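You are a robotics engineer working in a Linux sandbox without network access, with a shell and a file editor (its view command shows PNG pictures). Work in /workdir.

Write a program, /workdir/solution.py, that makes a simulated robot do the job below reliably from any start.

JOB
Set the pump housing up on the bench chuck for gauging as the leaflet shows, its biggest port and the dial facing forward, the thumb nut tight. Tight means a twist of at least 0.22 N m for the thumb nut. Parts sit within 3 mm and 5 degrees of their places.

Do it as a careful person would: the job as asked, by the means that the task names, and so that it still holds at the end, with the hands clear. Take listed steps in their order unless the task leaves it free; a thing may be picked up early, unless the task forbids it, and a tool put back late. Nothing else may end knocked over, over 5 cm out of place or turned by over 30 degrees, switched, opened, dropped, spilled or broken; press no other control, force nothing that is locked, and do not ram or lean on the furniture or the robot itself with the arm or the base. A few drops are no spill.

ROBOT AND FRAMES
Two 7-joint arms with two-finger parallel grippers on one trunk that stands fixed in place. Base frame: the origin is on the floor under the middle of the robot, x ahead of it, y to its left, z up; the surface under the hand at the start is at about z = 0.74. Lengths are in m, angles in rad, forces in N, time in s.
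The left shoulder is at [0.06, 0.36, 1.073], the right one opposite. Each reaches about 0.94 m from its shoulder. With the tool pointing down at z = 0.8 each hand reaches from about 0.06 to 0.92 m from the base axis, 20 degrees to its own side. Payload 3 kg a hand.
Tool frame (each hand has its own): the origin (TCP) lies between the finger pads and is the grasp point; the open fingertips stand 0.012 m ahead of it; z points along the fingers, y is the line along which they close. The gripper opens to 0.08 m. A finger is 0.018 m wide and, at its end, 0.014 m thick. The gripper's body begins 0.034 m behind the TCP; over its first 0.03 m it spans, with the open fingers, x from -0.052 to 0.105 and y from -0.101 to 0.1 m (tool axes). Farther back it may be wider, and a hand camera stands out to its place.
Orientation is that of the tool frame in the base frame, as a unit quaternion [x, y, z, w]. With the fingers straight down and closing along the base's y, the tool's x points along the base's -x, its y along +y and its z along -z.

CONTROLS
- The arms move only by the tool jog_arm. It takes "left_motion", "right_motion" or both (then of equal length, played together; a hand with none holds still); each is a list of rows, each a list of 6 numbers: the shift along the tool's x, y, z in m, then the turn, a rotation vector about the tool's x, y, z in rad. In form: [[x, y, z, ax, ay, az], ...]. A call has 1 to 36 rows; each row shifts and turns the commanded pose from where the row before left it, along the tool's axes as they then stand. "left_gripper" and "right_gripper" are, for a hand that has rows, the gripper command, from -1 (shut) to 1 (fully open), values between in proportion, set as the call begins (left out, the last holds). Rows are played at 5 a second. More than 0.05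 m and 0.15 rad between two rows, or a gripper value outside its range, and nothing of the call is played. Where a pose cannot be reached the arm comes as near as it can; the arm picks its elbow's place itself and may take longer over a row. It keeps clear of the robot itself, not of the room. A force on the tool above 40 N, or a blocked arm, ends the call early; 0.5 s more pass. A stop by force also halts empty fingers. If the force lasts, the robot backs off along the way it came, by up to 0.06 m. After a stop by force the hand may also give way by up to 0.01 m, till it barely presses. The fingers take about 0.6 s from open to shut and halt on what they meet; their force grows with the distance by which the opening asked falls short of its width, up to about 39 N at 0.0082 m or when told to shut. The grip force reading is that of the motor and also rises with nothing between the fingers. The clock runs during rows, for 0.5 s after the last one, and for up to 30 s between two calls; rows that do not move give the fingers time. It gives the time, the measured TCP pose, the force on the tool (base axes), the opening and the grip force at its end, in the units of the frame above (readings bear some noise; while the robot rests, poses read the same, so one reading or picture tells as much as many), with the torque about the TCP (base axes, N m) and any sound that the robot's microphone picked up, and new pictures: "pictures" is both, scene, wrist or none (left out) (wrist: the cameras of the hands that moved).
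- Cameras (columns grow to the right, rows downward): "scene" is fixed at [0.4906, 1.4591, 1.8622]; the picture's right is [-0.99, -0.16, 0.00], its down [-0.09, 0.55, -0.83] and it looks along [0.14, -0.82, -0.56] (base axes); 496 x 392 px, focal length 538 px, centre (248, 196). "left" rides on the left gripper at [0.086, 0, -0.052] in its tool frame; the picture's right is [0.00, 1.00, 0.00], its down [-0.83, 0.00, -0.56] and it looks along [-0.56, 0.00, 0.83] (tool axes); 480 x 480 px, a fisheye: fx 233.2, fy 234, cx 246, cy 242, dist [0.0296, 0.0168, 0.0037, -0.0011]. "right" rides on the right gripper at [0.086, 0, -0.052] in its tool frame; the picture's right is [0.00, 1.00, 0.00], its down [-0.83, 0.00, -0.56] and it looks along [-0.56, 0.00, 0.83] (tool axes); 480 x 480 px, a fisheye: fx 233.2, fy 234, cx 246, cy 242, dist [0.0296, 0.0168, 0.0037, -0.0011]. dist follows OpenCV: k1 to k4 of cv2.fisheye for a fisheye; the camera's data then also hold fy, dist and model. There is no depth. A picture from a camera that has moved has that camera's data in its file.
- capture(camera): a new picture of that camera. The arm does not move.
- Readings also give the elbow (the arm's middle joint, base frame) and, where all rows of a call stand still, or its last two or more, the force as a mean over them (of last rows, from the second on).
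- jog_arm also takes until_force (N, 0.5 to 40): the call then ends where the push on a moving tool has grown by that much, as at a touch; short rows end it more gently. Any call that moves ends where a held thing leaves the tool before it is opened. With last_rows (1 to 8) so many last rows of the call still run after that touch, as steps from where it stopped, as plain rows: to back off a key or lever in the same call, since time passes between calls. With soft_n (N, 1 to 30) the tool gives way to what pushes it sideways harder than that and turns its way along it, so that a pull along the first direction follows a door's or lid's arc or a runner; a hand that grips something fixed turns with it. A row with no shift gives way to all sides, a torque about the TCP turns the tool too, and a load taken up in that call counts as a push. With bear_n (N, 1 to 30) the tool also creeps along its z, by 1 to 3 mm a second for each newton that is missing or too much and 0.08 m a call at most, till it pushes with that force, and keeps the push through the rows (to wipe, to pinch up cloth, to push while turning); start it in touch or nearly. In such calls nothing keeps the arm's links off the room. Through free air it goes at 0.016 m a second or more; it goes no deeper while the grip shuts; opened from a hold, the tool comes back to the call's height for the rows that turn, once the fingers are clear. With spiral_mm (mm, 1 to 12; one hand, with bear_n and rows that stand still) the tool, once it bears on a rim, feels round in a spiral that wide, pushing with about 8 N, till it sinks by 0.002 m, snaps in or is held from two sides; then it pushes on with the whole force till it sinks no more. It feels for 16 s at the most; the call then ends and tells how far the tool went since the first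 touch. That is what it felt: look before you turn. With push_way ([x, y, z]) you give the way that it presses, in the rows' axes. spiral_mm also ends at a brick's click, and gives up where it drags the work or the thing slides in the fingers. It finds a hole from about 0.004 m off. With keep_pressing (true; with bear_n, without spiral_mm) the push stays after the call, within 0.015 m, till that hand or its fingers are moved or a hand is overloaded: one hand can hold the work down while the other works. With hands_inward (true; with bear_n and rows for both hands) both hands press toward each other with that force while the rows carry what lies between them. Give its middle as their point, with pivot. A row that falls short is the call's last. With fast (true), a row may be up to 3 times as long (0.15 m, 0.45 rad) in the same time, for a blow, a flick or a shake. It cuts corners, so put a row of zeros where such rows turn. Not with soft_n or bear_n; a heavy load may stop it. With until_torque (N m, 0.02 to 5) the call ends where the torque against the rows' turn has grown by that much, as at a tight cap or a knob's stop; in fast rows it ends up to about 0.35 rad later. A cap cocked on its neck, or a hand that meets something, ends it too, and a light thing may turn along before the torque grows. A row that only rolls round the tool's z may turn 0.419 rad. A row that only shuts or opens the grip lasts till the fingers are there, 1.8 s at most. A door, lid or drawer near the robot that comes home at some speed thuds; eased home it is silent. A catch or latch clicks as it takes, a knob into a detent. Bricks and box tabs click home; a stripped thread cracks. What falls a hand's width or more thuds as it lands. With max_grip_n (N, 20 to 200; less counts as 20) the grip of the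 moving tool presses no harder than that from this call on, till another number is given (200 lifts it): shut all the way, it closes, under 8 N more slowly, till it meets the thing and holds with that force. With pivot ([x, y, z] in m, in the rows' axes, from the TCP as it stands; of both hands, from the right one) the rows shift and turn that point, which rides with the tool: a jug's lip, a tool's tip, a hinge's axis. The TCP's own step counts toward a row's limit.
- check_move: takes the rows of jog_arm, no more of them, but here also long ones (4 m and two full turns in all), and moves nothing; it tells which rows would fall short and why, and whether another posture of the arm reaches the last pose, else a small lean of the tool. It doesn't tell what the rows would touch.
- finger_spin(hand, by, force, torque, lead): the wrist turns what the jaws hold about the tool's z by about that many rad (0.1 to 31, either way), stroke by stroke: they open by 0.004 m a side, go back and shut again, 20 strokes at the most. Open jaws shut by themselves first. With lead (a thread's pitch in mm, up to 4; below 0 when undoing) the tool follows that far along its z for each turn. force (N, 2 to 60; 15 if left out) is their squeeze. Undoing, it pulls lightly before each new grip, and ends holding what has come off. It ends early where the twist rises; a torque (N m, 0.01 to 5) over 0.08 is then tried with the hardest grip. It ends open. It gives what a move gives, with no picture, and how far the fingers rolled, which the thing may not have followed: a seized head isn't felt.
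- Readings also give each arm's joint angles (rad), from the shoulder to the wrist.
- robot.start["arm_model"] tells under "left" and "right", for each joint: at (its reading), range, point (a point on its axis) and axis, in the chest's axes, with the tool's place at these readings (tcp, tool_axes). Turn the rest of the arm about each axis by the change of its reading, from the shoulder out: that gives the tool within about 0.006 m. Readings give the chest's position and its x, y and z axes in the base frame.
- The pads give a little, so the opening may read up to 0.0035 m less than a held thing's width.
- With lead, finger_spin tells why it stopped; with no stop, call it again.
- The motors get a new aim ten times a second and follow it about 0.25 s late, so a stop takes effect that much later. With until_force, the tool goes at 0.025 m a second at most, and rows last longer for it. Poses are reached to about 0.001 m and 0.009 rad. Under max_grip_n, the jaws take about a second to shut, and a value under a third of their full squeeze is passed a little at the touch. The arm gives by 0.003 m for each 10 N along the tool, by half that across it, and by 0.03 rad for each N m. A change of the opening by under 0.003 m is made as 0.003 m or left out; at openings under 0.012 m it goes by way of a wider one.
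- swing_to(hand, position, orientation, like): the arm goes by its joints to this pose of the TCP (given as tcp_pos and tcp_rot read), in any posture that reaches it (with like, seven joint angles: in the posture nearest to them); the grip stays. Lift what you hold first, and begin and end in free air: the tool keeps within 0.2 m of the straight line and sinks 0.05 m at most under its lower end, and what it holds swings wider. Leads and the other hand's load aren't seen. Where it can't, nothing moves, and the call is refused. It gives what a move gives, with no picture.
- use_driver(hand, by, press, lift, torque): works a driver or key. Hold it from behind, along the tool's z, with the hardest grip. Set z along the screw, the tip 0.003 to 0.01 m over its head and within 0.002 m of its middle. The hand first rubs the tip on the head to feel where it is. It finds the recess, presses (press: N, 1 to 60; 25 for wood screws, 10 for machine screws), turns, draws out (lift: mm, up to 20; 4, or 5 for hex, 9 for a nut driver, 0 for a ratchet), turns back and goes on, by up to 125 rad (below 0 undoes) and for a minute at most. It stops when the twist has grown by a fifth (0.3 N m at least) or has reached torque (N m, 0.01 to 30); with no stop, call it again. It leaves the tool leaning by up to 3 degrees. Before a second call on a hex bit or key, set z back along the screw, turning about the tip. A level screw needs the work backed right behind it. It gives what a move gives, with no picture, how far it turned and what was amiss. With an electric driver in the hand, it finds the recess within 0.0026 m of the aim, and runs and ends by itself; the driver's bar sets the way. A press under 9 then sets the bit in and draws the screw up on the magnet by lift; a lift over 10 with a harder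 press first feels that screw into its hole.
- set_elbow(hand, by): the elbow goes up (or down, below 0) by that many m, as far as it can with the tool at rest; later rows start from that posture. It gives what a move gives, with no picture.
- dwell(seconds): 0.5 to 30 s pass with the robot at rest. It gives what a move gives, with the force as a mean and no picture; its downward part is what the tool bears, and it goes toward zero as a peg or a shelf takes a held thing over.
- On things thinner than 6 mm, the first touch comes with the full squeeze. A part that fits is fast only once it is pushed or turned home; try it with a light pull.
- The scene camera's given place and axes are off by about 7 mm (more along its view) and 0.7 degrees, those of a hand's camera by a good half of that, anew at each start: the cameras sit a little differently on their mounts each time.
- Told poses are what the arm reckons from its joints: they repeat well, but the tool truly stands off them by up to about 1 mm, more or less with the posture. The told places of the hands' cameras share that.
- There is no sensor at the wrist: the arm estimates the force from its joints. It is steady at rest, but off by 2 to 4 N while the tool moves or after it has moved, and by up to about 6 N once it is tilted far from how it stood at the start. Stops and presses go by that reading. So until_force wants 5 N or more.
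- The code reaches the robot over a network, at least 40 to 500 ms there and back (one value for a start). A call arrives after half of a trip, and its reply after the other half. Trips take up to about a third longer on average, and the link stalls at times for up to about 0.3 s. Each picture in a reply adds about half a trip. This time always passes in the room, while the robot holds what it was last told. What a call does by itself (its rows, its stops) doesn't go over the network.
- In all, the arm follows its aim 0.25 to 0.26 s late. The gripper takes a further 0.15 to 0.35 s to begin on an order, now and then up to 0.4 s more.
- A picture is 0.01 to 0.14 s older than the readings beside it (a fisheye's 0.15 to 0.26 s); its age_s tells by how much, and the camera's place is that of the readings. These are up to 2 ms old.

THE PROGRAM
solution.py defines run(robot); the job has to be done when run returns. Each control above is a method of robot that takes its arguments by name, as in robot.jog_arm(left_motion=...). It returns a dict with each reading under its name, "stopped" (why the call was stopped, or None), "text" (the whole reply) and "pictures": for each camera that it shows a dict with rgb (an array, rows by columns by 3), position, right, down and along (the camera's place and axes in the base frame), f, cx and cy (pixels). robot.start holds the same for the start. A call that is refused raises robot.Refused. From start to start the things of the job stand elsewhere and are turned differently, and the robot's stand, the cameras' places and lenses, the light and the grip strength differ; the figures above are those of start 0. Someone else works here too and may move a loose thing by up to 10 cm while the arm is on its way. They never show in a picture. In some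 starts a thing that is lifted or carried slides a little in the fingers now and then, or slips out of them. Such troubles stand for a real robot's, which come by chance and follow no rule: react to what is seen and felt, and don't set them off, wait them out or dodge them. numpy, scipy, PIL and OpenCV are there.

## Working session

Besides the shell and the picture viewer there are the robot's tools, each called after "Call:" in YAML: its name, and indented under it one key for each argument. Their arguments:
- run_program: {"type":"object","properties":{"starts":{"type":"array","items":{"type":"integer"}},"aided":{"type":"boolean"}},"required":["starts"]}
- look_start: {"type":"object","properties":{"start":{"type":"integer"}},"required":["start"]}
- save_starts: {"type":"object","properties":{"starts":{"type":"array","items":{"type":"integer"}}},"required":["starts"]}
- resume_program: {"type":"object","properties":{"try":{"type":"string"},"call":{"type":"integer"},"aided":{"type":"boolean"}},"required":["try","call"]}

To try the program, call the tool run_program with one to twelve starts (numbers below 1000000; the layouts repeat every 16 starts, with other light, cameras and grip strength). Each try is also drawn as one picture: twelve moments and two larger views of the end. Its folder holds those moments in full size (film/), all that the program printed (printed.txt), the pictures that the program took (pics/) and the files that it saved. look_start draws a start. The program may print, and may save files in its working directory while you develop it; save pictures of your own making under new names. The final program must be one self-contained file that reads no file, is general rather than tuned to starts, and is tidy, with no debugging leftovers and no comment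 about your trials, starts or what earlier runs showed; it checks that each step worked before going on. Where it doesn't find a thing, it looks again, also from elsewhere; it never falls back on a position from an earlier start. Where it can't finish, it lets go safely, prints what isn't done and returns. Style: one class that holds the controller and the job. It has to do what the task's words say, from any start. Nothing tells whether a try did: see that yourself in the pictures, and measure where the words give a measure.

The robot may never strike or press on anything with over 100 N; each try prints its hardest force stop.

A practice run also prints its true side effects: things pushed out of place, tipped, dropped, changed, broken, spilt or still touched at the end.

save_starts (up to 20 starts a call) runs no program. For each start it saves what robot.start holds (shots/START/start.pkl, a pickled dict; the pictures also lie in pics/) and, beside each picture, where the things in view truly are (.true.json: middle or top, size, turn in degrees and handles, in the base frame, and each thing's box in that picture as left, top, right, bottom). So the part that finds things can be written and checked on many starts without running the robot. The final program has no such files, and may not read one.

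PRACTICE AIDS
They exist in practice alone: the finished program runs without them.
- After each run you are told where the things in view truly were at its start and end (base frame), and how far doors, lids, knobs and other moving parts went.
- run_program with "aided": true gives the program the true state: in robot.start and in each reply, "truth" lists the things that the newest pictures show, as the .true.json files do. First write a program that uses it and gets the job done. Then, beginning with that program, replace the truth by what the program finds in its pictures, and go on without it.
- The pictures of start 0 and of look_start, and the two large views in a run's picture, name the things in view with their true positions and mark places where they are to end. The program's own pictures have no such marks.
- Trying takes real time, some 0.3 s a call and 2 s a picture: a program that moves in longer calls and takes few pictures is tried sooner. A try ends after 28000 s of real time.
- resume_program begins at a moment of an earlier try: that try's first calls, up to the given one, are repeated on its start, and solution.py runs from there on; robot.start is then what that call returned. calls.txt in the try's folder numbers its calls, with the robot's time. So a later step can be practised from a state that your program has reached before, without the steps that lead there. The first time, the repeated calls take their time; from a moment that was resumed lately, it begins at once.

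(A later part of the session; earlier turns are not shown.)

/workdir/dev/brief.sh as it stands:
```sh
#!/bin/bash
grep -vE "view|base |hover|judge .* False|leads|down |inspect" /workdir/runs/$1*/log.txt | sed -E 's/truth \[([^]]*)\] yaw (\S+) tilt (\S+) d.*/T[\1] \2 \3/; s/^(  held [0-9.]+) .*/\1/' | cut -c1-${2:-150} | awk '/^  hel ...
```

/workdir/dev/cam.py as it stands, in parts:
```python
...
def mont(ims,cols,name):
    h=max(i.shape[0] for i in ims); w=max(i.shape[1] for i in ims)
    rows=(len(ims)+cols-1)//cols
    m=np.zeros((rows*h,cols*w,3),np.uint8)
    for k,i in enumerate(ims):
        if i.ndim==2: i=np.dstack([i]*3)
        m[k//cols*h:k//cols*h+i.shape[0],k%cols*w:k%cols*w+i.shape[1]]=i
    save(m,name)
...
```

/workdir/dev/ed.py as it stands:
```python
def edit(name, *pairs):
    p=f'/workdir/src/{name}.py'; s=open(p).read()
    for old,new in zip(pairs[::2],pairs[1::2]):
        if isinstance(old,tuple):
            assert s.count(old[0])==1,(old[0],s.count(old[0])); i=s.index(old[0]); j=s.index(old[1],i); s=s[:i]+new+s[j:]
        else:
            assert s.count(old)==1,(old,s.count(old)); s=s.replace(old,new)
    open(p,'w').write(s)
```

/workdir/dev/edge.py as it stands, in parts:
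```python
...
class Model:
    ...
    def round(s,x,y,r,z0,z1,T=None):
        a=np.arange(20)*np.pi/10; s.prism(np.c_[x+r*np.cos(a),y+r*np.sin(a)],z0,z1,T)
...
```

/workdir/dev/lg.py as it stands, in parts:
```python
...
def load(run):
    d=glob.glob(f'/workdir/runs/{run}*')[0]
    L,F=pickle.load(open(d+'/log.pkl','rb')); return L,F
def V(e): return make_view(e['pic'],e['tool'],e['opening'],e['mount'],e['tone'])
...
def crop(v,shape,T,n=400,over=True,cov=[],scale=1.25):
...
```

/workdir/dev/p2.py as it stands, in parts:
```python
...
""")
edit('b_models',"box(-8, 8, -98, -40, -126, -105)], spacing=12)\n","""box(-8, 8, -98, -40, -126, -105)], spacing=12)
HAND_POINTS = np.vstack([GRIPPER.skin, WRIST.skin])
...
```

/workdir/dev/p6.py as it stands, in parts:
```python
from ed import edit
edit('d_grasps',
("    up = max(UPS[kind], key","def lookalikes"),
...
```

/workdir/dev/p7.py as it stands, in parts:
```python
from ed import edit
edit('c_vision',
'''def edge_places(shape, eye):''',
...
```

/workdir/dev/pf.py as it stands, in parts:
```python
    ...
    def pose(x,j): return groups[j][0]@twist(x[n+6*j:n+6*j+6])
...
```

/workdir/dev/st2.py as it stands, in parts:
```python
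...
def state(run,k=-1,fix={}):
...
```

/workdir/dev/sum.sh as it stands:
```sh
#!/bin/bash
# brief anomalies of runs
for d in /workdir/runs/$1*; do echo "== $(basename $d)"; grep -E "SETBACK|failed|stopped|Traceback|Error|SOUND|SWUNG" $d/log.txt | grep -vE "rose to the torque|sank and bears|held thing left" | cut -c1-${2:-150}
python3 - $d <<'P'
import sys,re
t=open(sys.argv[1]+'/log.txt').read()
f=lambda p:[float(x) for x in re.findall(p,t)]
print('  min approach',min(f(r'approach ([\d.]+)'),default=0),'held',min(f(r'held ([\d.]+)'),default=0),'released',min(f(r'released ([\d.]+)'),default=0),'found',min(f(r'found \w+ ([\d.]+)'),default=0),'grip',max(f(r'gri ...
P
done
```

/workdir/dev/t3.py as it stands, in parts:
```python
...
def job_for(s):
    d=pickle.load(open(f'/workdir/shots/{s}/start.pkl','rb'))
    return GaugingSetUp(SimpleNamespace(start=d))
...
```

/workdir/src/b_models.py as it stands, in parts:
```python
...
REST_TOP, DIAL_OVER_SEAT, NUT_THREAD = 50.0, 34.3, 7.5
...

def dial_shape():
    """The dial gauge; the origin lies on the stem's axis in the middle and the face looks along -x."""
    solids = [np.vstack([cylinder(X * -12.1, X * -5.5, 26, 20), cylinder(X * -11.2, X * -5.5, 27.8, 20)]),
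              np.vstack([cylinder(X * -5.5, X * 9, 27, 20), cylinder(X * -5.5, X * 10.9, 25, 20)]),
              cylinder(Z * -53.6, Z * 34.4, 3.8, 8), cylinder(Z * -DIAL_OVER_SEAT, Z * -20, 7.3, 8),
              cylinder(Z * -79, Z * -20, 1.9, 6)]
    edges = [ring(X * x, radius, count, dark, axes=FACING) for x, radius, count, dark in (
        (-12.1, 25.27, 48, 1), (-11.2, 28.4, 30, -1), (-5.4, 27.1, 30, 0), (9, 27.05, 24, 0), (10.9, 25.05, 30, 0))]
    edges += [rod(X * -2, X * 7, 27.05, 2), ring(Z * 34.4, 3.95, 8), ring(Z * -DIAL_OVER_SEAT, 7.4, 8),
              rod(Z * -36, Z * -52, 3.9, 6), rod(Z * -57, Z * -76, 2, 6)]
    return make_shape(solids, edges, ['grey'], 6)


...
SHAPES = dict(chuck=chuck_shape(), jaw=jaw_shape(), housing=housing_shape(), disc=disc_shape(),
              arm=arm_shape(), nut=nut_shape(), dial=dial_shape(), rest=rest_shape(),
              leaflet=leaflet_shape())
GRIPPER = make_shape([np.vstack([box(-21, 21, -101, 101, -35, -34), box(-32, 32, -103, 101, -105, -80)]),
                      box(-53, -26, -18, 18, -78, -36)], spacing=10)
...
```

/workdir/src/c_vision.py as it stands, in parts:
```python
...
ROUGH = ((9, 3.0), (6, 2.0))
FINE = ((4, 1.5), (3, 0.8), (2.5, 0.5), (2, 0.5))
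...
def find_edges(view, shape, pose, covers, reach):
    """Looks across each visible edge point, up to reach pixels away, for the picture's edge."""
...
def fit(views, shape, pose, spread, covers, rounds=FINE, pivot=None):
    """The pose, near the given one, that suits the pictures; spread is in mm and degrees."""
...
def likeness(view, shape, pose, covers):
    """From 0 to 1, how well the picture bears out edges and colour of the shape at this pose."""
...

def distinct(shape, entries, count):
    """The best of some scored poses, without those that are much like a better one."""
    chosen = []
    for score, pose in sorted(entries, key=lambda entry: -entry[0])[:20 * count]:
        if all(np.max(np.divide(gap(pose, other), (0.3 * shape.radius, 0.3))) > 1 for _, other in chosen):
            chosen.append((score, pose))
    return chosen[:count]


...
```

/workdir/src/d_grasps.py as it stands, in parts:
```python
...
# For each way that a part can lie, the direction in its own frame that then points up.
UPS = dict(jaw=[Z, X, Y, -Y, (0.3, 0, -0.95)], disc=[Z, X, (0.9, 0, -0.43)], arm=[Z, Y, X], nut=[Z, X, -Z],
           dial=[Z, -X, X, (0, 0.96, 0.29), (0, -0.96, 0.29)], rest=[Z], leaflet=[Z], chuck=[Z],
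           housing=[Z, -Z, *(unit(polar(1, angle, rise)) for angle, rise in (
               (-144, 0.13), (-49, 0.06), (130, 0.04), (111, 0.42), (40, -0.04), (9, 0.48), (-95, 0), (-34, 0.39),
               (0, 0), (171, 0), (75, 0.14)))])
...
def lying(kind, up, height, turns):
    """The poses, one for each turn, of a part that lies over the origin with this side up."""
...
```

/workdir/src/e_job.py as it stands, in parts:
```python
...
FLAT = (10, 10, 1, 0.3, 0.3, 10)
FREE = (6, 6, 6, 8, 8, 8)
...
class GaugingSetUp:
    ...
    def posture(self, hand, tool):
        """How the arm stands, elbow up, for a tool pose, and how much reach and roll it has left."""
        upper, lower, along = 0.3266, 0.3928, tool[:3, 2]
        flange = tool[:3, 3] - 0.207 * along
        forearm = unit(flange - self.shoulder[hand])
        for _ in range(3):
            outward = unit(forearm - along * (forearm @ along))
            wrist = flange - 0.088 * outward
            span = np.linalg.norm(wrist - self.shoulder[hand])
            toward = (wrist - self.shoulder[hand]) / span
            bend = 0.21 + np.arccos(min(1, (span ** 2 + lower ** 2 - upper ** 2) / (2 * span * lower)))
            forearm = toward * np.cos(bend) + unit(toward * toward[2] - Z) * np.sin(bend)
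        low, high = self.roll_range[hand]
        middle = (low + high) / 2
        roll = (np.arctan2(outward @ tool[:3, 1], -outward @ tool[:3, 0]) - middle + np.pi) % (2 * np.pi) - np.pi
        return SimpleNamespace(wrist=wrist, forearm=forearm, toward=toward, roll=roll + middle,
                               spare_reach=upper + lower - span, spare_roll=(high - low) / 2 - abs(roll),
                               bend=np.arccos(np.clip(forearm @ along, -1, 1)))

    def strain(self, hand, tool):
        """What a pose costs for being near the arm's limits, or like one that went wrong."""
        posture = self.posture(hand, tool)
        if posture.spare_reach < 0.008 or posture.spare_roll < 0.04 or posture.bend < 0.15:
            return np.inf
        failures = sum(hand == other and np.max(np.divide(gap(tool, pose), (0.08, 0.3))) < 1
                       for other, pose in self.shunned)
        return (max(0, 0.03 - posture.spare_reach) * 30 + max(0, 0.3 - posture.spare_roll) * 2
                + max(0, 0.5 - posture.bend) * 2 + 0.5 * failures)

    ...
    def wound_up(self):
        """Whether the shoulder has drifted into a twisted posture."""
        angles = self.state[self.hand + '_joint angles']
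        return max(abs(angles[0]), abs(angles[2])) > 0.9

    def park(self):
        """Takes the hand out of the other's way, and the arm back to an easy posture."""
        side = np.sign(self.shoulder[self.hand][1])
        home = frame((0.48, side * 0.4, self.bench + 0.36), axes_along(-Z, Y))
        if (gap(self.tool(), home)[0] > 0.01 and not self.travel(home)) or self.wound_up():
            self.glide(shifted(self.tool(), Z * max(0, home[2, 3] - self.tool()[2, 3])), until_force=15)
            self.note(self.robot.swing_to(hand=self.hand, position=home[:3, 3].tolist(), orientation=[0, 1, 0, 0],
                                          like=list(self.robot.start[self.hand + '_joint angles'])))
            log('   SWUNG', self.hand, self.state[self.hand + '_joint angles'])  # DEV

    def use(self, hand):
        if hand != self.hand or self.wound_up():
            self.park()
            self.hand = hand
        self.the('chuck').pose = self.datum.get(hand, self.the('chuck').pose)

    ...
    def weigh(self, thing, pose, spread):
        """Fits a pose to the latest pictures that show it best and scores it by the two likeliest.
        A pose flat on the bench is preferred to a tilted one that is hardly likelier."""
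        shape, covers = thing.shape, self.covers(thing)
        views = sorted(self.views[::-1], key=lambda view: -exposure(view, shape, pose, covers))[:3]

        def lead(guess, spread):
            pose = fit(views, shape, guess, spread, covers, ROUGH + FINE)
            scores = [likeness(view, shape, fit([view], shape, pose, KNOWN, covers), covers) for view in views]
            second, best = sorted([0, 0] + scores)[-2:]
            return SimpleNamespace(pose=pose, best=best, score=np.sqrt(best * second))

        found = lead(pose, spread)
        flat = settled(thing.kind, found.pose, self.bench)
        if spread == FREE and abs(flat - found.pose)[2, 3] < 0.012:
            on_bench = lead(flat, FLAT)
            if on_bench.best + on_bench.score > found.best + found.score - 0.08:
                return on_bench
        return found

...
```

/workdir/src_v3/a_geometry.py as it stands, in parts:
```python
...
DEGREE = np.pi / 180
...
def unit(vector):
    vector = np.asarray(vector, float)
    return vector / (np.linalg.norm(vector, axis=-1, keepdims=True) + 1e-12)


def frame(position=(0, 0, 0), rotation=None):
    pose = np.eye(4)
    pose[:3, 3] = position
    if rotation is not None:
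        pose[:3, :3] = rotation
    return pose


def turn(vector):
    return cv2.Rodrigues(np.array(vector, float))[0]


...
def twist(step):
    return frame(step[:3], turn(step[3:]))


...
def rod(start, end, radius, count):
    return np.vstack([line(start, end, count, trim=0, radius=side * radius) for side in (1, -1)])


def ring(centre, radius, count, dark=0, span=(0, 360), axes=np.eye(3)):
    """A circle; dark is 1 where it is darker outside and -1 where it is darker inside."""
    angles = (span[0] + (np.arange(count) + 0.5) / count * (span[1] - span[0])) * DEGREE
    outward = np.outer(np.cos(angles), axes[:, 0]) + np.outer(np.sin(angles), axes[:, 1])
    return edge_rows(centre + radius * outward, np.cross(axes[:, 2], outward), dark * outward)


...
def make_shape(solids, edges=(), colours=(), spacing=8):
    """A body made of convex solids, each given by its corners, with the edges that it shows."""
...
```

```bash
cd /workdir; dev/brief.sh 027_start77 200 | grep -A14 "PLAN dial" | head -24; grep -n "held thing left" runs/027_start77/replies.txt | cut -c1-100; awk '/PLAN dial/{f=1} f' runs/027_start77/log.txt | head -22 | cut -c1-200; dev/sum.sh 027 230 | grep -v "cannot get at the dial"
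```

```text
PLAN dial right True 0.62 pick (0.825 -0.242 0.828 cam -5 z[0.34 -0.03]) place (0.759 0.020 1.016 cam -0 z[0.34 0.00]) t 588.2
  ... a0.74
 gripped 56.3 20.9 [0.74 0.28 0.11 | 0.0 -0.0 -0.4]
   stopped: stopped in row 5 (right hand): the held thing left the tool; the commanded pose is now the measured 
  LOST dial fallen True
SETBACK the dial gauge slipped out of the fingers t 608.9
  found dial 0.64 (999.6 -287.2 752.4 yaw 67.5 up[-5.7 -57.0 0.00]) T[1.021, -0.294, 0.751] -111.0 90
  LOST dial fallen False
SETBACK the fingers cannot get at the dial gauge t 623.1
  found dial 0.75 (1000.8 -287.0 751.8 yaw 172.5 up[13.9 -55.6 0.00]) T[1.021, -0.294, 0.751] -111.0 90
  LOST dial fallen False
SETBACK the fingers cannot get at the dial gauge t 636.1
  found dial 0.67 (1000.4 -286.8 751.7 yaw 132.7 up[19.4 -53.9 0.00]) T[1.021, -0.294, 0.751] -111.0 90
  LOST dial fallen False
SETBACK the fingers cannot get at the dial gauge t 649.0
1625:stopped in row 6 (left hand): the held thing left the tool; the commanded pose is now the measu
1912:stopped in row 5 (left hand): the held thing left the tool; the commanded pose is now the measu
3659:stopped in row 5 (right hand): the held thing left the tool; the commanded pose is now the meas
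PLAN dial right True 0.62 pick (0.825 -0.242 0.828 cam -5 z[0.34 -0.03]) place (0.759 0.020 1.016 cam -0 z[0.34 0.00]) t 588.2
      view 69 call 218
 approach 0.74 (826.5 -243.2 823.6 yaw -4.2 up[-0.0 0.0 1.00]) truth [0.826, -0.243, 0.802] yaw -94.0 tilt 0 d [-0.1 -0.2 -0.7]
 gripped 56.3 20.9 [0.74 0.28 0.11 | 0.0 -0.0 -0.4]
   stopped: stopped in row 5 (right hand): the held thing left the tool; the commanded pose is now the measured 
  LOST dial fallen True
SETBACK the dial gauge slipped out of the fingers t 608.9
      view 70 call 226
   leads dial 0.00/0.68 0.00/0.56 0.00/0.53 0.00/0.68 0.00/0.52
      view 71 call 228
   leads dial 0.65/0.67 0.64/0.77 0.63/0.77 0.61/0.73 0.61/0.72
  found dial 0.64 (999.6 -287.2 752.4 yaw 67.5 up[-5.7 -57.0 0.00]) truth [1.021, -0.294, 0.751] yaw -111.0 tilt 90 d [-19.2  29.    0.8]
  judge dial False [239.40 -307.05 -260.01 | 65.1 -72.0 65.1] truth [1.021, -0.294, 0.751] yaw -111.0 tilt 90 d [-19.2  29.    0.8]
  LOST dial fallen False
SETBACK the fingers cannot get at the dial gauge t 623.1
      view 72 call 230
   leads dial 0.75/0.76 0.71/0.72 0.67/0.70 0.73/0.76 0.74/0.75
      view 73 call 232
   leads dial 0.75/0.76 0.69/0.69 0.68/0.69 0.65/0.69 0.59/0.60
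  found dial 0.75 (1000.8 -287.0 751.8 yaw 172.5 up[13.9 -55.6 0.00]) truth [1.021, -0.294, 0.751] yaw -111.0 tilt 90 d [-25.6  28.6   0.2]
  judge dial False [240.63 -306.82 -260.59 | 79.5 -62.2 79.5] truth [1.021, -0.294, 0.751] yaw -111.0 tilt 90 d [-25.6  28.6   0.2]
  LOST dial fallen False
== 027_start70
SETBACK the fingers cannot get at the top jaw t 182.6
  min approach 0.62 held 0.6 released 0.56 found 0.7 grip 26.2 base [] spins 3 insp ['housing 0.79', 'disc 0.76', 'arm 0.75', 'nut 0.68', 'dial 0.78']
== 027_start71
  min approach 0.6 held 0.54 released 0.5 found 0.65 grip 33.3 base [('chuck', 0.35), ('chuck', 0.32)] spins 3 insp ['housing 0.76', 'disc 0.74', 'arm 0.67', 'nut 0.65', 'dial 0.73']
== 027_start72
SETBACK the top jaw slipped out of the fingers t 125.9
   SOUND heard thud
SETBACK the top jaw slipped out of the fingers t 171.8
SETBACK something has been moved t 238.1
   SOUND heard thud
SETBACK the top jaw slipped out of the fingers t 305.6
   SOUND heard thud
SETBACK the pump housing slipped out of the fingers t 390.2
SETBACK the dial gauge slipped out of the fingers t 770.7
  min approach 0.0 held 0.6 released 0.58 found 0.63 grip 33.5 base [] spins 3 insp ['housing 0.83', 'disc 0.77', 'arm 0.75', 'nut 0.7', 'dial 0.75']
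== 027_start73
SETBACK something has been moved t 102.9
  min approach 0.0 held 0.57 released 0.56 found 0.67 grip 24.7 base [] spins 3 insp ['housing 0.83', 'disc 0.76', 'arm 0.73', 'nut 0.69', 'dial 0.77']
== 027_start74
SETBACK the top jaw slipped out of the fingers t 174.7
SETBACK the top jaw slipped out of the fingers t 279.5
   SOUND heard thud
SETBACK the pump housing slipped out of the fingers t 352.0
SETBACK the thumb nut slipped out of the fingers t 529.0
   travel failed False (0.818 -0.180 0.873 cam 11 z[0.11 0.29]) (0.760 -0.078 1.043 cam -91 z[0.00 0.01]) [0.209, 0.752, 0.29, 1.049, -0.195, 1.361, -1.08]
SETBACK the hand did not get to the dial gauge t 831.8
   travel failed False (0.818 -0.180 0.873 cam -169 z[0.11 0.29]) (0.760 -0.078 1.043 cam -91 z[0.00 0.01]) [0.209, 0.752, 0.29, 1.049, -0.195, 1.361, -1.08]
SETBACK the hand did not get to the dial gauge t 831.8
  min approach 0.48 held 0.45 released 0.11 found 0.61 grip 26.6 base [('arm', 0.07), ('arm', 0.07)] spins 3 insp ['housing 0.8', 'disc 0.76', 'arm 0.75', 'nut 0.71', 'dial 0.72']
== 027_start75
SETBACK the thumb nut slipped out of the fingers t 352.6
SETBACK something has been moved t 501.9
SETBACK something has been moved t 552.1
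   travel failed True (0.678 -0.304 0.783 cam 60 z[0.32 0.55]) (0.678 -0.305 0.784 cam 63 z[0.33 0.55]) [-0.693, 1.237, 0.892, 1.374, 2.866, -0.572, -1.236]
   travel failed True (0.678 -0.384 0.783 cam 60 z[0.32 0.55]) (0.677 -0.310 0.785 cam 63 z[0.33 0.54]) [-0.703, 1.232, 0.894, 1.381, 2.864, -0.569, -1.232]
   travel failed True (0.679 -0.380 0.787 cam 92 z[0.10 0.32]) (0.676 -0.312 0.786 cam 64 z[0.33 0.54]) [-0.709, 1.225, 0.895, 1.391, 2.857, -0.565, -1.239]
   travel failed True (0.660 -0.292 0.886 cam 140 z[-0.07 0.06]) (0.661 -0.336 0.803 cam 64 z[0.33 0.54]) [-0.803, 1.183, 0.935, 1.477, 2.836, -0.576, -1.237]
   travel failed True (0.661 -0.327 0.886 cam -130 z[-0.06 -0.07]) (0.659 -0.336 0.808 cam 72 z[0.33 0.51]) [-0.778, 1.136, 0.902, 1.492, 2.857, -0.569, -1.337]
   travel failed True (0.480 -0.400 1.099 cam 180 z[-0.00 -0.00]) (0.659 -0.337 0.821 cam 72 z[0.33 0.51]) [-0.791, 1.108, 0.915, 1.511, 2.859, -0.574, -1.323]
   SWUNG right [0.03, -0.405, -0.113, 2.416, -0.049, 1.131, -0.052]
  min approach 0.25 held 0.48 released 0.13 found 0.49 grip 40.4 base [('chuck', 0.19), ('chuck', 0.16)] spins 3 insp ['housing 0.81', 'disc 0.78', 'arm 0.72', 'nut 0.62', 'dial 0.74']
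== 027_start76
   SOUND heard thud
SETBACK the top jaw slipped out of the fingers t 228.7
  min approach 0.65 held 0.61 released 0.58 found 0.65 grip 37.3 base [] spins 3 insp ['housing 0.75', 'disc 0.72', 'arm 0.67', 'nut 0.49', 'dial 0.73']
== 027_start77
   SOUND heard thud
SETBACK the pump housing slipped out of the fingers t 214.4
SETBACK the pump housing slipped out of the fingers t 263.4
SETBACK the dial gauge slipped out of the fingers t 608.9
  min approach 0.65 held 0.56 released 0.6 found 0.64 grip 21.3 base [('chuck', 0.4), ('chuck', 0.41)] spins 3 insp []
== 027_start78
  min approach 0.6 held 0.58 released 0.61 found 0.65 grip 39.2 base [] spins 3 insp ['housing 0.77', 'disc 0.71', 'arm 0.67', 'nut 0.5', 'dial 0.71']
== 027_start79
  min approach 0.44 held 0.48 released 0.58 found 0.71 grip 39.5 base [('chuck', 0.44), ('chuck', 0.21), ('chuck', 0.2)] spins 3 insp ['housing 0.82', 'disc 0.77', 'arm 0.73', 'nut 0.68', 'dial 0.77']
== 027_start80
SETBACK the thumb nut slipped out of the fingers t 316.7
  min approach 0.51 held 0.45 released 0.16 found 0.69 grip 33.5 base [] spins 3 insp ['housing 0.81', 'disc 0.76', 'arm 0.75', 'nut 0.68', 'dial 0.74']
== 027_start81
  min approach 0.61 held 0.53 released 0.6 found 0.66 grip 23.5 base [] spins 3 insp ['housing 0.78', 'disc 0.78', 'arm 0.69', 'nut 0.66', 'dial 0.76']
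```

View /workdir/runs/027_start77/film.png

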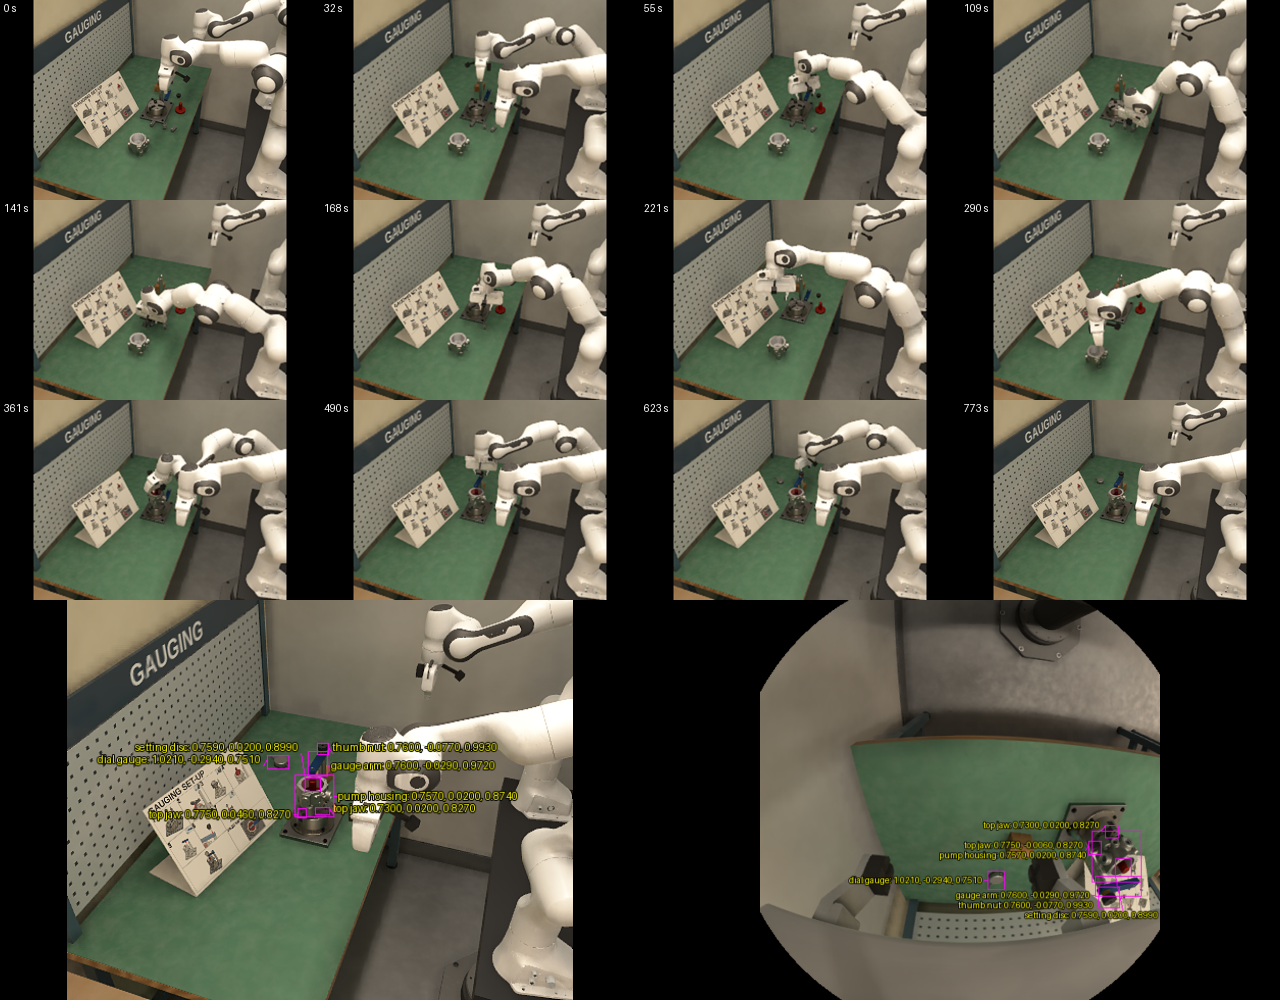

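```bash
cd /workdir; cat dev/lg.py; dev/brief.sh 027_start75 210 | awk '/thumb nut slipped/{f=1} f' | head -48; python3 - <<'P'
import pickle
s=pickle.load(open('/workdir/shots/0/start.pkl','rb'))
print(s['arm_model']['right']['range'])
P
```

```text
from t3 import *
from cam import mont,bright,save
def load(run):
    d=glob.glob(f'/workdir/runs/{run}*')[0]
    L,F=pickle.load(open(d+'/log.pkl','rb')); return L,F
def V(e): return make_view(e['pic'],e['tool'],e['opening'],e['mount'],e['tone'])
def covs(e,kind,pose=None):
    return [(SHAPES[k],P) for k,P in e['things'] if k!=kind or (kind=='jaw' and gap(P,pose)[0]>0.012)]
def crop(v,shape,T,n=400,over=True,cov=[],scale=1.25):
    c=transform(T,shape.centre); eye=v.camera[:3,3]; ax=axes_along(c-eye,v.camera[:3,1])
    half=scale*shape.radius/np.linalg.norm(c-eye); t=((np.arange(n)+.5)/n*2-1)*half
    d=t[None,:,None]*ax[:,0]+t[:,None,None]*ax[:,1]+ax[:,2]
    im=np.ascontiguousarray(bright(np.clip(sample(v.image,project(v,d@v.camera[:3,:3])),0,255)))
    if over:
        e_=transform(inverse(T),eye); P,seen=edge_places(shape,e_),edges_in_sight(shape,e_); W=transform(T,P[seen]); W=W[~covered(v,W,cov)]
        q=(W-eye)@ax; q=(q[:,:2]/q[:,2:]/half+1)*n/2-.5
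        for p in q: cv2.circle(im,tuple((p*16).astype(int)),22,(255,0,255) if 'red' not in shape.colours else (0,255,255),-1,cv2.LINE_AA,4)
    return im
def label(im,s): cv2.putText(im,str(s),(4,14),0,0.5,(255,255,0),1,cv2.LINE_AA); return im
def sheet(run,kind,pick=None,n=330,cols=4,name='a',over=True):
    L,F=load(run); ims=[]
    fs=[f for f in F if f[1]==kind]
    for i,(k,_,T,sc) in enumerate(fs):
        if pick and i not in pick: continue
        ims.append(label(crop(V(L[k]),SHAPES[kind],T,n,over,covs(L[k],kind,T)),f'{i} v{k} {sc:.2f}'))
    mont(ims,cols,name)
if __name__=='__main__':
    sheet(sys.argv[1],sys.argv[2],eval(sys.argv[3]) if len(sys.argv)>3 else None)
SETBACK the thumb nut slipped out of the fingers t 352.6
  found nut 0.7 (584.5 -299.4 768.9 yaw -175.9 up[-0.0 -0.0 -1.00]) T[0.585, -0.298, 0.754] 16.0 180
PLAN nut right False 3.87 pick (0.582 -0.300 0.760 cam -176 z[0.42 0.03]) place (0.644 -0.301 0.764 cam 180 z[-0.68 -0.00]) t 393.4
  ... a0.74 a0.63
 gripped 32.2 40.2 [-0.23 0.17 0.35 | -0.4 -0.1 -0.3]
   slid 0.42 -> 0.64 [-0.85 -0.63 -0.78 | -1.0 -1.3 0.1]
  ... 0.64
   slid 0.48 -> 0.64 [-1.47 -0.24 -0.12 | 0.8 -1.7 0.0]
  ... 0.64
   slid 0.39 -> 0.51 [-1.42 0.65 0.45 | 1.2 3.1 -0.8]
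   slid 0.51 -> 0.62 [-2.09 0.82 0.11 | -0.3 -1.6 -0.9]
  ... 0.62
   slid 0.45 -> 0.55 [-1.32 0.63 -0.31 | 0.1 -0.4 -0.3]
  ... 0.55
  released 0.19 0.0 (649.4 -297.4 755.6 yaw -1.8 up[-57.3 1.8 0.00])
  released 0.2 0.11 (649.5 -297.6 755.7 yaw -2.2 up[-57.3 2.0 0.00])
  released 0.13 0.12 (654.2 -295.5 755.5 yaw 23.2 up[-52.9 -21.9 0.00])
  LOST nut fallen True
  found nut 0.53 (651.3 -310.3 738.6 yaw 1.9 up[-4.1 18.6 0.94]) T[0.656, -0.303, 0.756] -100.0 63
PLAN nut right True 0.47 pick (0.650 -0.303 0.758 cam -178 z[0.07 -0.32]) place (0.760 -0.077 1.000 cam -180 z[-0.00 -0.00]) t 493.9
  ... a0.35 a0.25
  LOST nut fallen False
SETBACK something has been moved t 501.9
  found nut 0.49 (650.5 -301.8 740.1 yaw 94.4 up[-6.2 -8.6 0.98]) T[0.656, -0.303, 0.756] -100.0 63
PLAN nut right True 1.05 pick (0.648 -0.305 0.761 cam 94 z[0.11 0.15]) place (0.760 -0.077 1.000 cam 0 z[-0.00 -0.00]) t 541.2
  ... a0.37 a0.29
  LOST nut fallen False
SETBACK something has been moved t 552.1
  found nut 0.72 (668.1 -303.8 749.7 yaw -3.1 up[-51.4 -0.0 0.44]) T[0.656, -0.303, 0.756] -100.0 63
PLAN nut right False 2.24 pick (0.643 -0.304 0.757 cam -176 z[0.97 -0.01]) place (0.677 -0.305 0.765 cam 60 z[0.32 0.56]) t 565.6
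  ... a0.63 a0.42
 gripped 33.0 39.8 [-0.48 -0.09 0.33 | -0.3 0.0 0.2]
  ... 0.48
   travel failed True (0.678 -0.304 0.783 cam 60 z[0.32 0.55]) (0.678 -0.305 0.784 cam 63 z[0.33 0.55]) [-0.693, 1.237, 0.892, 1.374, 2.866, -0.572, -1.236]
   travel failed True (0.678 -0.384 0.783 cam 60 z[0.32 0.55]) (0.677 -0.310 0.785 cam 63 z[0.33 0.54]) [-0.703, 1.232, 0.894, 1.381, 2.864, -0.569, -1.232]
   travel failed True (0.679 -0.380 0.787 cam 92 z[0.10 0.32]) (0.676 -0.312 0.786 cam 64 z[0.33 0.54]) [-0.709, 1.225, 0.895, 1.391, 2.857, -0.565, -1.239]
  released 0.63 0.0 (679.0 -307.8 739.8 yaw 63.7 up[1.2 -2.9 1.00])
   travel failed True (0.660 -0.292 0.886 cam 140 z[-0.07 0.06]) (0.661 -0.336 0.803 cam 64 z[0.33 0.54]) [-0.803, 1.183, 0.935, 1.477, 2.836, -0.576, -1.237]
  released 0.63 0.0 (679.0 -307.8 739.8 yaw 63.7 up[1.2 -2.9 1.00])
   travel failed True (0.661 -0.327 0.886 cam -130 z[-0.06 -0.07]) (0.659 -0.336 0.808 cam 72 z[0.33 0.51]) [-0.778, 1.136, 0.902, 1.492, 2.857, -0.569, -1.337]
  released 0.63 0.0 (679.0 -307.8 739.8 yaw 63.7 up[1.2 -2.9 1.00])
  LOST nut fallen True
   travel failed True (0.480 -0.400 1.099 cam 180 z[-0.00 -0.00]) (0.659 -0.337 0.821 cam 72 z[0.33 0.51]) [-0.791, 1.108, 0.915, 1.511, 2.859, -0.574, -1.323]
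   SWUNG right [0.03, -0.405, -0.113, 2.416, -0.049, 1.131, -0.052]
  found nut 0.74 (678.4 -309.3 739.2 yaw 63.8 up[-0.0 0.0 1.00]) T[0.679, -0.309, 0.754] 149.0 0
PLAN nut right True 0.39 pick (0.678 -0.309 0.760 cam -116 z[0.00 -0.00]) place (0.760 -0.077 1.000 cam -180 z[-0.00 -0.00]) t 628.8
  ... a0.76 a0.62
 gripped 33.5 39.7 [-0.19 -0.10 -0.18 | -0.0 -0.1 0.1]
[[-2.86234, 2.86234], [-1.72788, 1.72788], [-2.86234, 2.86234], [0.10472, 3.03687], [-2.86234, 2.86234], [-0.57596, 3.12414], [-3.64774, 2.07694]]
```

```bash
cd /workdir/dev; head -12 t3.py; cat > t7.py <<'P'
from lg import *
L,F=load('027_start77'); sh=SHAPES['dial']; ims=[]
for k in (71,72,73):
    v=V(L[k]); cov=[(SHAPES[a],P) for a,P in L[k]['things'] if a!='dial']
    out=[]
    for up in (X,-X):
        res=[]
        for T in lying('dial',up,0.7392,range(0,360,15)):
            T=frame((1.0,-0.287,T[2,3]),T[:3,:3])
            P=fit([v],sh,T,FLAT,cov,ROUGH+FINE); res.append((likeness(v,sh,P,cov),np.degrees(np.arctan2(-P[1,2],-P[0,2])),P))
        print(k,up,' '.join('%d:%.2f'%(a,s) for s,a,_ in res))
        out+=res
    P=max(out,key=lambda e:e[0])[2]
    print(np.linalg.norm(v.camera[:3,3]-P[:3,3]))
    ims+= [crop(v,sh,P,300,False,scale=1.5),crop(v,sh,P,300,True,cov,scale=1.5)]
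mont(ims,3,'a')
P
python3 t7.py; grep -n "def mont" -A6 cam.py
```

```text
# offline: fixtures from start pictures + planner feasibility on truth
import sys,time,pickle,json,glob
exec(''.join(open(p).read() for p in sorted(glob.glob('/workdir/src/[a-y]_*.py'))))
np.set_printoptions(suppress=True,precision=3,linewidth=200)
OUT=[]; OUTLINE=np.array([[-1,0,0.51],[1,0,-1.2],[0,1,-0.7],[0,-1,-0.68]])
def log(*a): OUT.append(' '.join(str(round(x,2) if isinstance(x,float) else x) for x in a))
def _yaw(T): return np.degrees(np.arctan2(T[1,0],T[0,0]))
def show(T,tool=False):
    if T is None: return 'None'
    if tool: return '(%.2f %.2f cam %.0f z[%.2f %.2f])'%(*T[:2,3],_yaw(T),T[0,2],T[1,2])
    return '(%.0f %.0f %.0f yaw %.0f)'%(*T[:3,3]*1e3,_yaw(T))
def job_for(s):
71 [1. 0. 0.] -17:0.66 15:0.61 32:0.71 46:0.73 57:0.75 75:0.76 91:0.77 105:0.75 118:0.73 134:0.67 146:0.60 159:0.61 174:0.60 -161:0.59 -153:0.58 -132:0.57 -121:0.59 -107:0.59 -91:0.60 -73:0.59 -56:0.60 -53:0.60 -24:0.64 -17:0.67
71 [-1. -0. -0.] 174:0.36 -162:0.35 -148:0.36 -130:0.35 -118:0.36 -106:0.36 -88:0.37 -72:0.34 -50:0.37 -48:0.37 -19:0.41 -17:0.42 -17:0.42 12:0.37 28:0.41 43:0.44 57:0.44 74:0.43 88:0.46 103:0.43 122:0.41 134:0.36 147:0.35 165:0.34
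0.34466720197338274
72 [1. 0. 0.] -20:0.70 15:0.53 30:0.54 42:0.54 60:0.69 71:0.69 93:0.76 105:0.73 119:0.73 134:0.71 147:0.67 166:0.52 177:0.51 -164:0.51 -150:0.49 -134:0.48 -116:0.50 -108:0.53 -91:0.54 -73:0.56 -51:0.54 -29:0.61 -20:0.70 -20:0.70
72 [-1. -0. -0.] 175:0.38 -165:0.37 -149:0.37 -134:0.37 -119:0.38 -106:0.37 -87:0.39 -72:0.39 -54:0.38 -26:0.43 -18:0.55 -18:0.55 -18:0.54 15:0.39 30:0.38 45:0.44 58:0.47 76:0.46 92:0.52 104:0.52 118:0.50 132:0.49 153:0.42 165:0.39
0.3901468601376569
73 [1. 0. 0.] -19:0.69 16:0.60 28:0.61 43:0.57 58:0.61 75:0.63 89:0.64 109:0.62 123:0.57 141:0.60 144:0.60 170:0.61 173:0.60 -163:0.60 -149:0.58 -131:0.55 -124:0.55 -105:0.57 -89:0.56 -72:0.56 -53:0.58 -44:0.62 -22:0.70 -22:0.69
73 [-1. -0. -0.] 174:0.37 -164:0.36 -148:0.37 -135:0.36 -119:0.34 -105:0.35 -89:0.37 -72:0.34 -50:0.38 -47:0.37 -19:0.42 -19:0.42 -19:0.42 11:0.37 27:0.37 38:0.36 57:0.38 74:0.38 89:0.39 107:0.36 120:0.36 138:0.36 148:0.34 171:0.36
0.3472154464767424
58:def mont(ims,cols,name):
59-    h=max(i.shape[0] for i in ims); w=max(i.shape[1] for i in ims)
60-    rows=(len(ims)+cols-1)//cols
61-    m=np.zeros((rows*h,cols*w,3),np.uint8)
62-    for k,i in enumerate(ims):
63-        if i.ndim==2: i=np.dstack([i]*3)
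64-        m[k//cols*h:k//cols*h+i.shape[0],k%cols*w:k%cols*w+i.shape[1]]=i
```

View /workdir/pics/a.png

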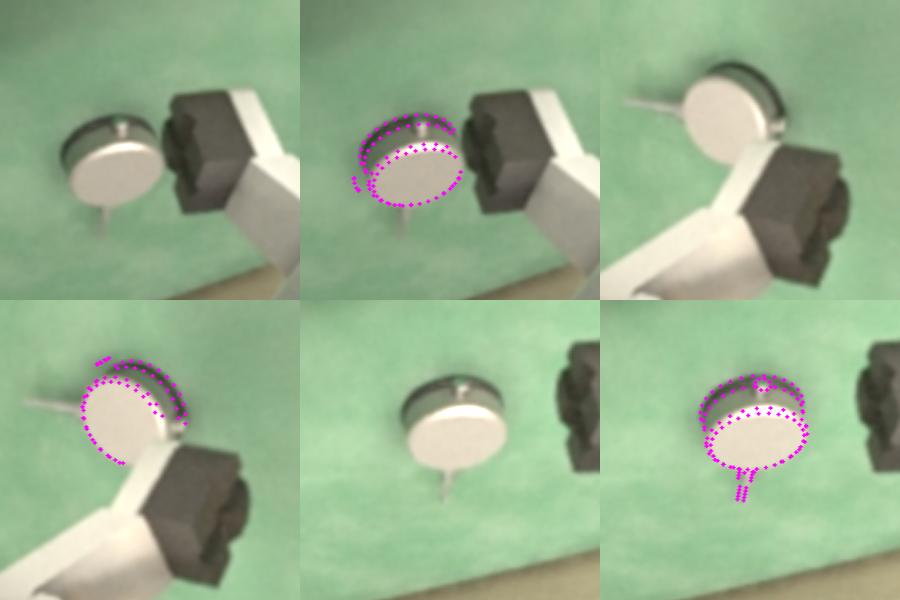

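```bash
cd /workdir/dev; cp -r ../src ../src_v4; python3 - <<'P'
from ed import edit
edit('b_models',"""def dial_shape():
    \"\"\"The dial gauge; the origin lies on the stem's axis in the middle and the face looks along -x.\"\"\"""",
"""def dial_shape(stem_only=False):
    \"\"\"The dial gauge; the origin lies on the stem's axis in the middle and the face looks along -x.\"\"\"""",
"""    edges += [rod(X * -2, X * 7, 27.05, 2), ring(Z * 34.4, 3.95, 8), ring(Z * -DIAL_OVER_SEAT, 7.4, 8),
              rod(Z * -36, Z * -52, 3.9, 6), rod(Z * -57, Z * -76, 2, 6)]
    return make_shape(solids, edges, ['grey'], 6)""",
"""    edges += [rod(X * -2, X * 7, 27.05, 2), ring(Z * 34.4, 3.95, 8), ring(Z * -DIAL_OVER_SEAT, 7.4, 8)]
    stem = [rod(Z * -36, Z * -52, 3.9, 6), rod(Z * -57, Z * -76, 2, 6)]
    return make_shape(solids, stem if stem_only else edges + stem, ['grey'], 6)""",
"GRIPPER = make_shape(","STEM = dial_shape(stem_only=True)\nGRIPPER = make_shape(")
edit('c_vision',"def distinct(shape, entries, count):",'''def turned_to_stem(views, pose, covers):
    """The dial's pose, turned about the axis of its face to where the pictures show its stem."""
    def support(pose):
        matches = [find_edges(view, STEM, pose, covers, 2) for view in views]
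        return sum(match.agreement.sum() for match in matches if match)

    return max((pose @ twist((0, 0, 0, angle * DEGREE, 0, 0)) for angle in range(-180, 180, 2)), key=support)


def distinct(shape, entries, count):''')
edit('d_grasps',"""disc=[Z, X, (0.9, 0, -0.43)], arm=[Z, Y, X], nut=[Z, X, -Z],
           dial=[Z, -X, X, (0, 0.96, 0.29), (0, -0.96, 0.29)], rest=[Z], leaflet=[Z], chuck=[Z],
""","""disc=[Z, X, (0.9, 0, -0.43)], arm=[Z, Y, X],
           nut=[Z, X, (0.9, 0, 0.43), -Z], dial=[Z, -X, X, (0, 0.96, 0.29), (0, -0.96, 0.29)],
           rest=[Z], leaflet=[Z], chuck=[Z],
""")
edit('e_job',"""        found = lead(pose, spread)
        flat = settled""","""        found = lead(pose, spread)
        if thing.kind == 'dial' and abs(found.pose[2, 0]) > 0.9:
            found = lead(turned_to_stem(views, found.pose, covers), spread)
        flat = settled""",
"""        return SimpleNamespace(wrist=wrist, forearm=forearm, toward=toward, roll=roll + middle,
                               spare_reach=upper + lower - span, spare_roll=(high - low) / 2 - abs(roll),
                               bend=np.arccos(np.clip(forearm @ along, -1, 1)))""",
"""        return SimpleNamespace(wrist=wrist, forearm=forearm, toward=toward, roll=roll + middle,
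                               spare_reach=upper + lower - span, spare_roll=(high - low) / 2 - abs(roll),
                               bend=np.arccos(np.clip(forearm @ along, -1, 1)),
                               upturn=unit(np.cross(forearm, along)) @ unit(np.cross(forearm, Z)))""",
"""                + max(0, 0.5 - posture.bend) * 2 + 0.5 * failures)""",
"""                + max(0, 0.5 - posture.bend) * 2 + max(0, posture.upturn + 0.2) * 2 + 0.5 * failures)""",
"""        \"\"\"Whether the shoulder has drifted into a twisted posture.\"\"\"
        angles = self.state[self.hand + '_joint angles']
        return max(abs(angles[0]), abs(angles[2])) > 0.9""",
"""        \"\"\"Whether the shoulder or the forearm has drifted into a twisted posture.\"\"\"
        angles = self.state[self.hand + '_joint angles']
        return max(abs(angles[0]), abs(angles[2])) > 0.9 or abs(angles[4]) > 2.3""",
"""        side = np.sign(self.shoulder[self.hand][1])
        rotation = turn(Z * -side""","""        self.use(self.hand)
        side = np.sign(self.shoulder[self.hand][1])
        rotation = turn(Z * -side""")
P
cat > t7.py <<'P'
from lg import *
L,F=load('027_start77'); sh=SHAPES['dial']
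for ks in ((71,),(72,),(73,),(70,71),(71,72,73)):
    vs=[V(L[k]) for k in ks]; cov=[(SHAPES[a],P) for a,P in L[71]['things'] if a!='dial']
    out=[]
    for T in lying('dial',X,0.7392,range(0,360,90)):
        T=frame((1.0,-0.287,T[2,3]),T[:3,:3]); t=time.time()
        P=fit(vs,sh,T,FREE,cov,ROUGH+FINE); P=turned_to_stem(vs,P,cov); P=fit(vs,sh,P,FREE,cov,ROUGH+FINE)
        out.append('%d'%np.degrees(np.arctan2(-P[1,2],-P[0,2])))
    print(ks,out,round(time.time()-t,2))
j=job_for(0) if 0 else None
P
python3 t7.py; sed -n 12,60p t3.py; cat jt.py | head -30
```

```text
(71,) ['-20', '-18', '-18', '-18'] 0.17
(72,) ['-20', '-20', '-20', '-20'] 0.17
(73,) ['-21', '-21', '-21', '-20'] 0.18
(70, 71) ['-20', '-20', '-20', '-20'] 0.36
(71, 72, 73) ['-21', '-21', '-21', '-21'] 0.53
def job_for(s):
    d=pickle.load(open(f'/workdir/shots/{s}/start.pkl','rb'))
    return GaugingSetUp(SimpleNamespace(start=d))
def truth_of(s):
    T={}
    for c in ('scene','left','right'):
        for t in json.load(open(f'/workdir/shots/{s}/pics/000_{c}.true.json'))['things']: T[(t['name'],*t['centre'])]=t
    return list(T.values())
OFF={'jaw':180,'housing':102.2,'disc':0,'arm':180,'dial':90,'nut':0,'rest':90}
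def set_truth(job,s):
    job.the('chuck').pose=level(0.76,0.02,0.74)
    for t in truth_of(s):
        k=[k for k,n in NAMES.items() if n==t['name']]
        if not k or k[0] not in OFF: continue
        k=k[0]; th=[x for x in job.every(k) if not x.found]
        if not th: continue
        P=lying(k,Z,0.74,[t['yaw']+OFF[k]])[0]; c=transform(P,SHAPES[k].centre)
        th[0].pose=shifted(P,(t['centre']-c)*(1,1,0)); th[0].found=True
    r=job.the('rest'); d=job.the('dial').pose
    r.pose=frame((*d[:2,3],0.74),d[:3,:3]); r.found=True
    job.outline=OUTLINE
if __name__=='__main__':
  for s in range(int(sys.argv[1]),int(sys.argv[2])):
    job=job_for(s); job.learn_bench_tone(); OUT.clear(); t0=time.time()
    job.find_fixtures([job.view_of(h,job.robot.start['pictures'][h]) for h in HANDS])
    line_=' '.join(OUT)
    if len(sys.argv)>3:
        set_truth(job,s)
        for kind in ORDER:
            try:
                plan,direct=job.choose(kind)
            except RuntimeError as e:
                line_+=f' | {kind} FAIL'; break
            job.hand=plan.hand; th=plan.thing
            line_+=f' | {kind[:3]} {plan.hand[0]} {plan.cost:.1f}'+('' if direct else ' INDIRECT')
            th.pose=plan.goal if direct else job.seats(kind)[0]; th.seated=True
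    print(s,line_,'%.0fs'%(time.time()-t0),flush=True)
import re,sys,glob,numpy as np
np.set_printoptions(suppress=True,precision=2,linewidth=200)
def trace(d):
    out=[]
    for blk in open(d+'/replies.txt').read().split('\n\n'):
        m=re.match(r'(\d+) (\w+)',blk)
        if not m or 'left_joint angles' not in blk: continue
        g=lambda k:np.array(eval(re.search(k+r': (\[.*?\])',blk).group(1)))
        out.append((int(m.group(1)),m.group(2),{h:(g(h+'_joint angles'),g(h+'_tcp_pos'),g(h+'_elbow'),g(h+'_tcp_rot')) for h in ('left','right')}))
    return out
if __name__=='__main__':
  for d in sorted(glob.glob('/workdir/runs/'+sys.argv[1]+'*')):
    T=trace(d)
    for h in ('left','right'):
        q=np.array([t[2][h][0] for t in T]); e=np.array([t[2][h][2] for t in T]); print(d[-11:],h[0],'min',q.min(0),'max',q.max(0),'elbow z',e[:,2].min())
```

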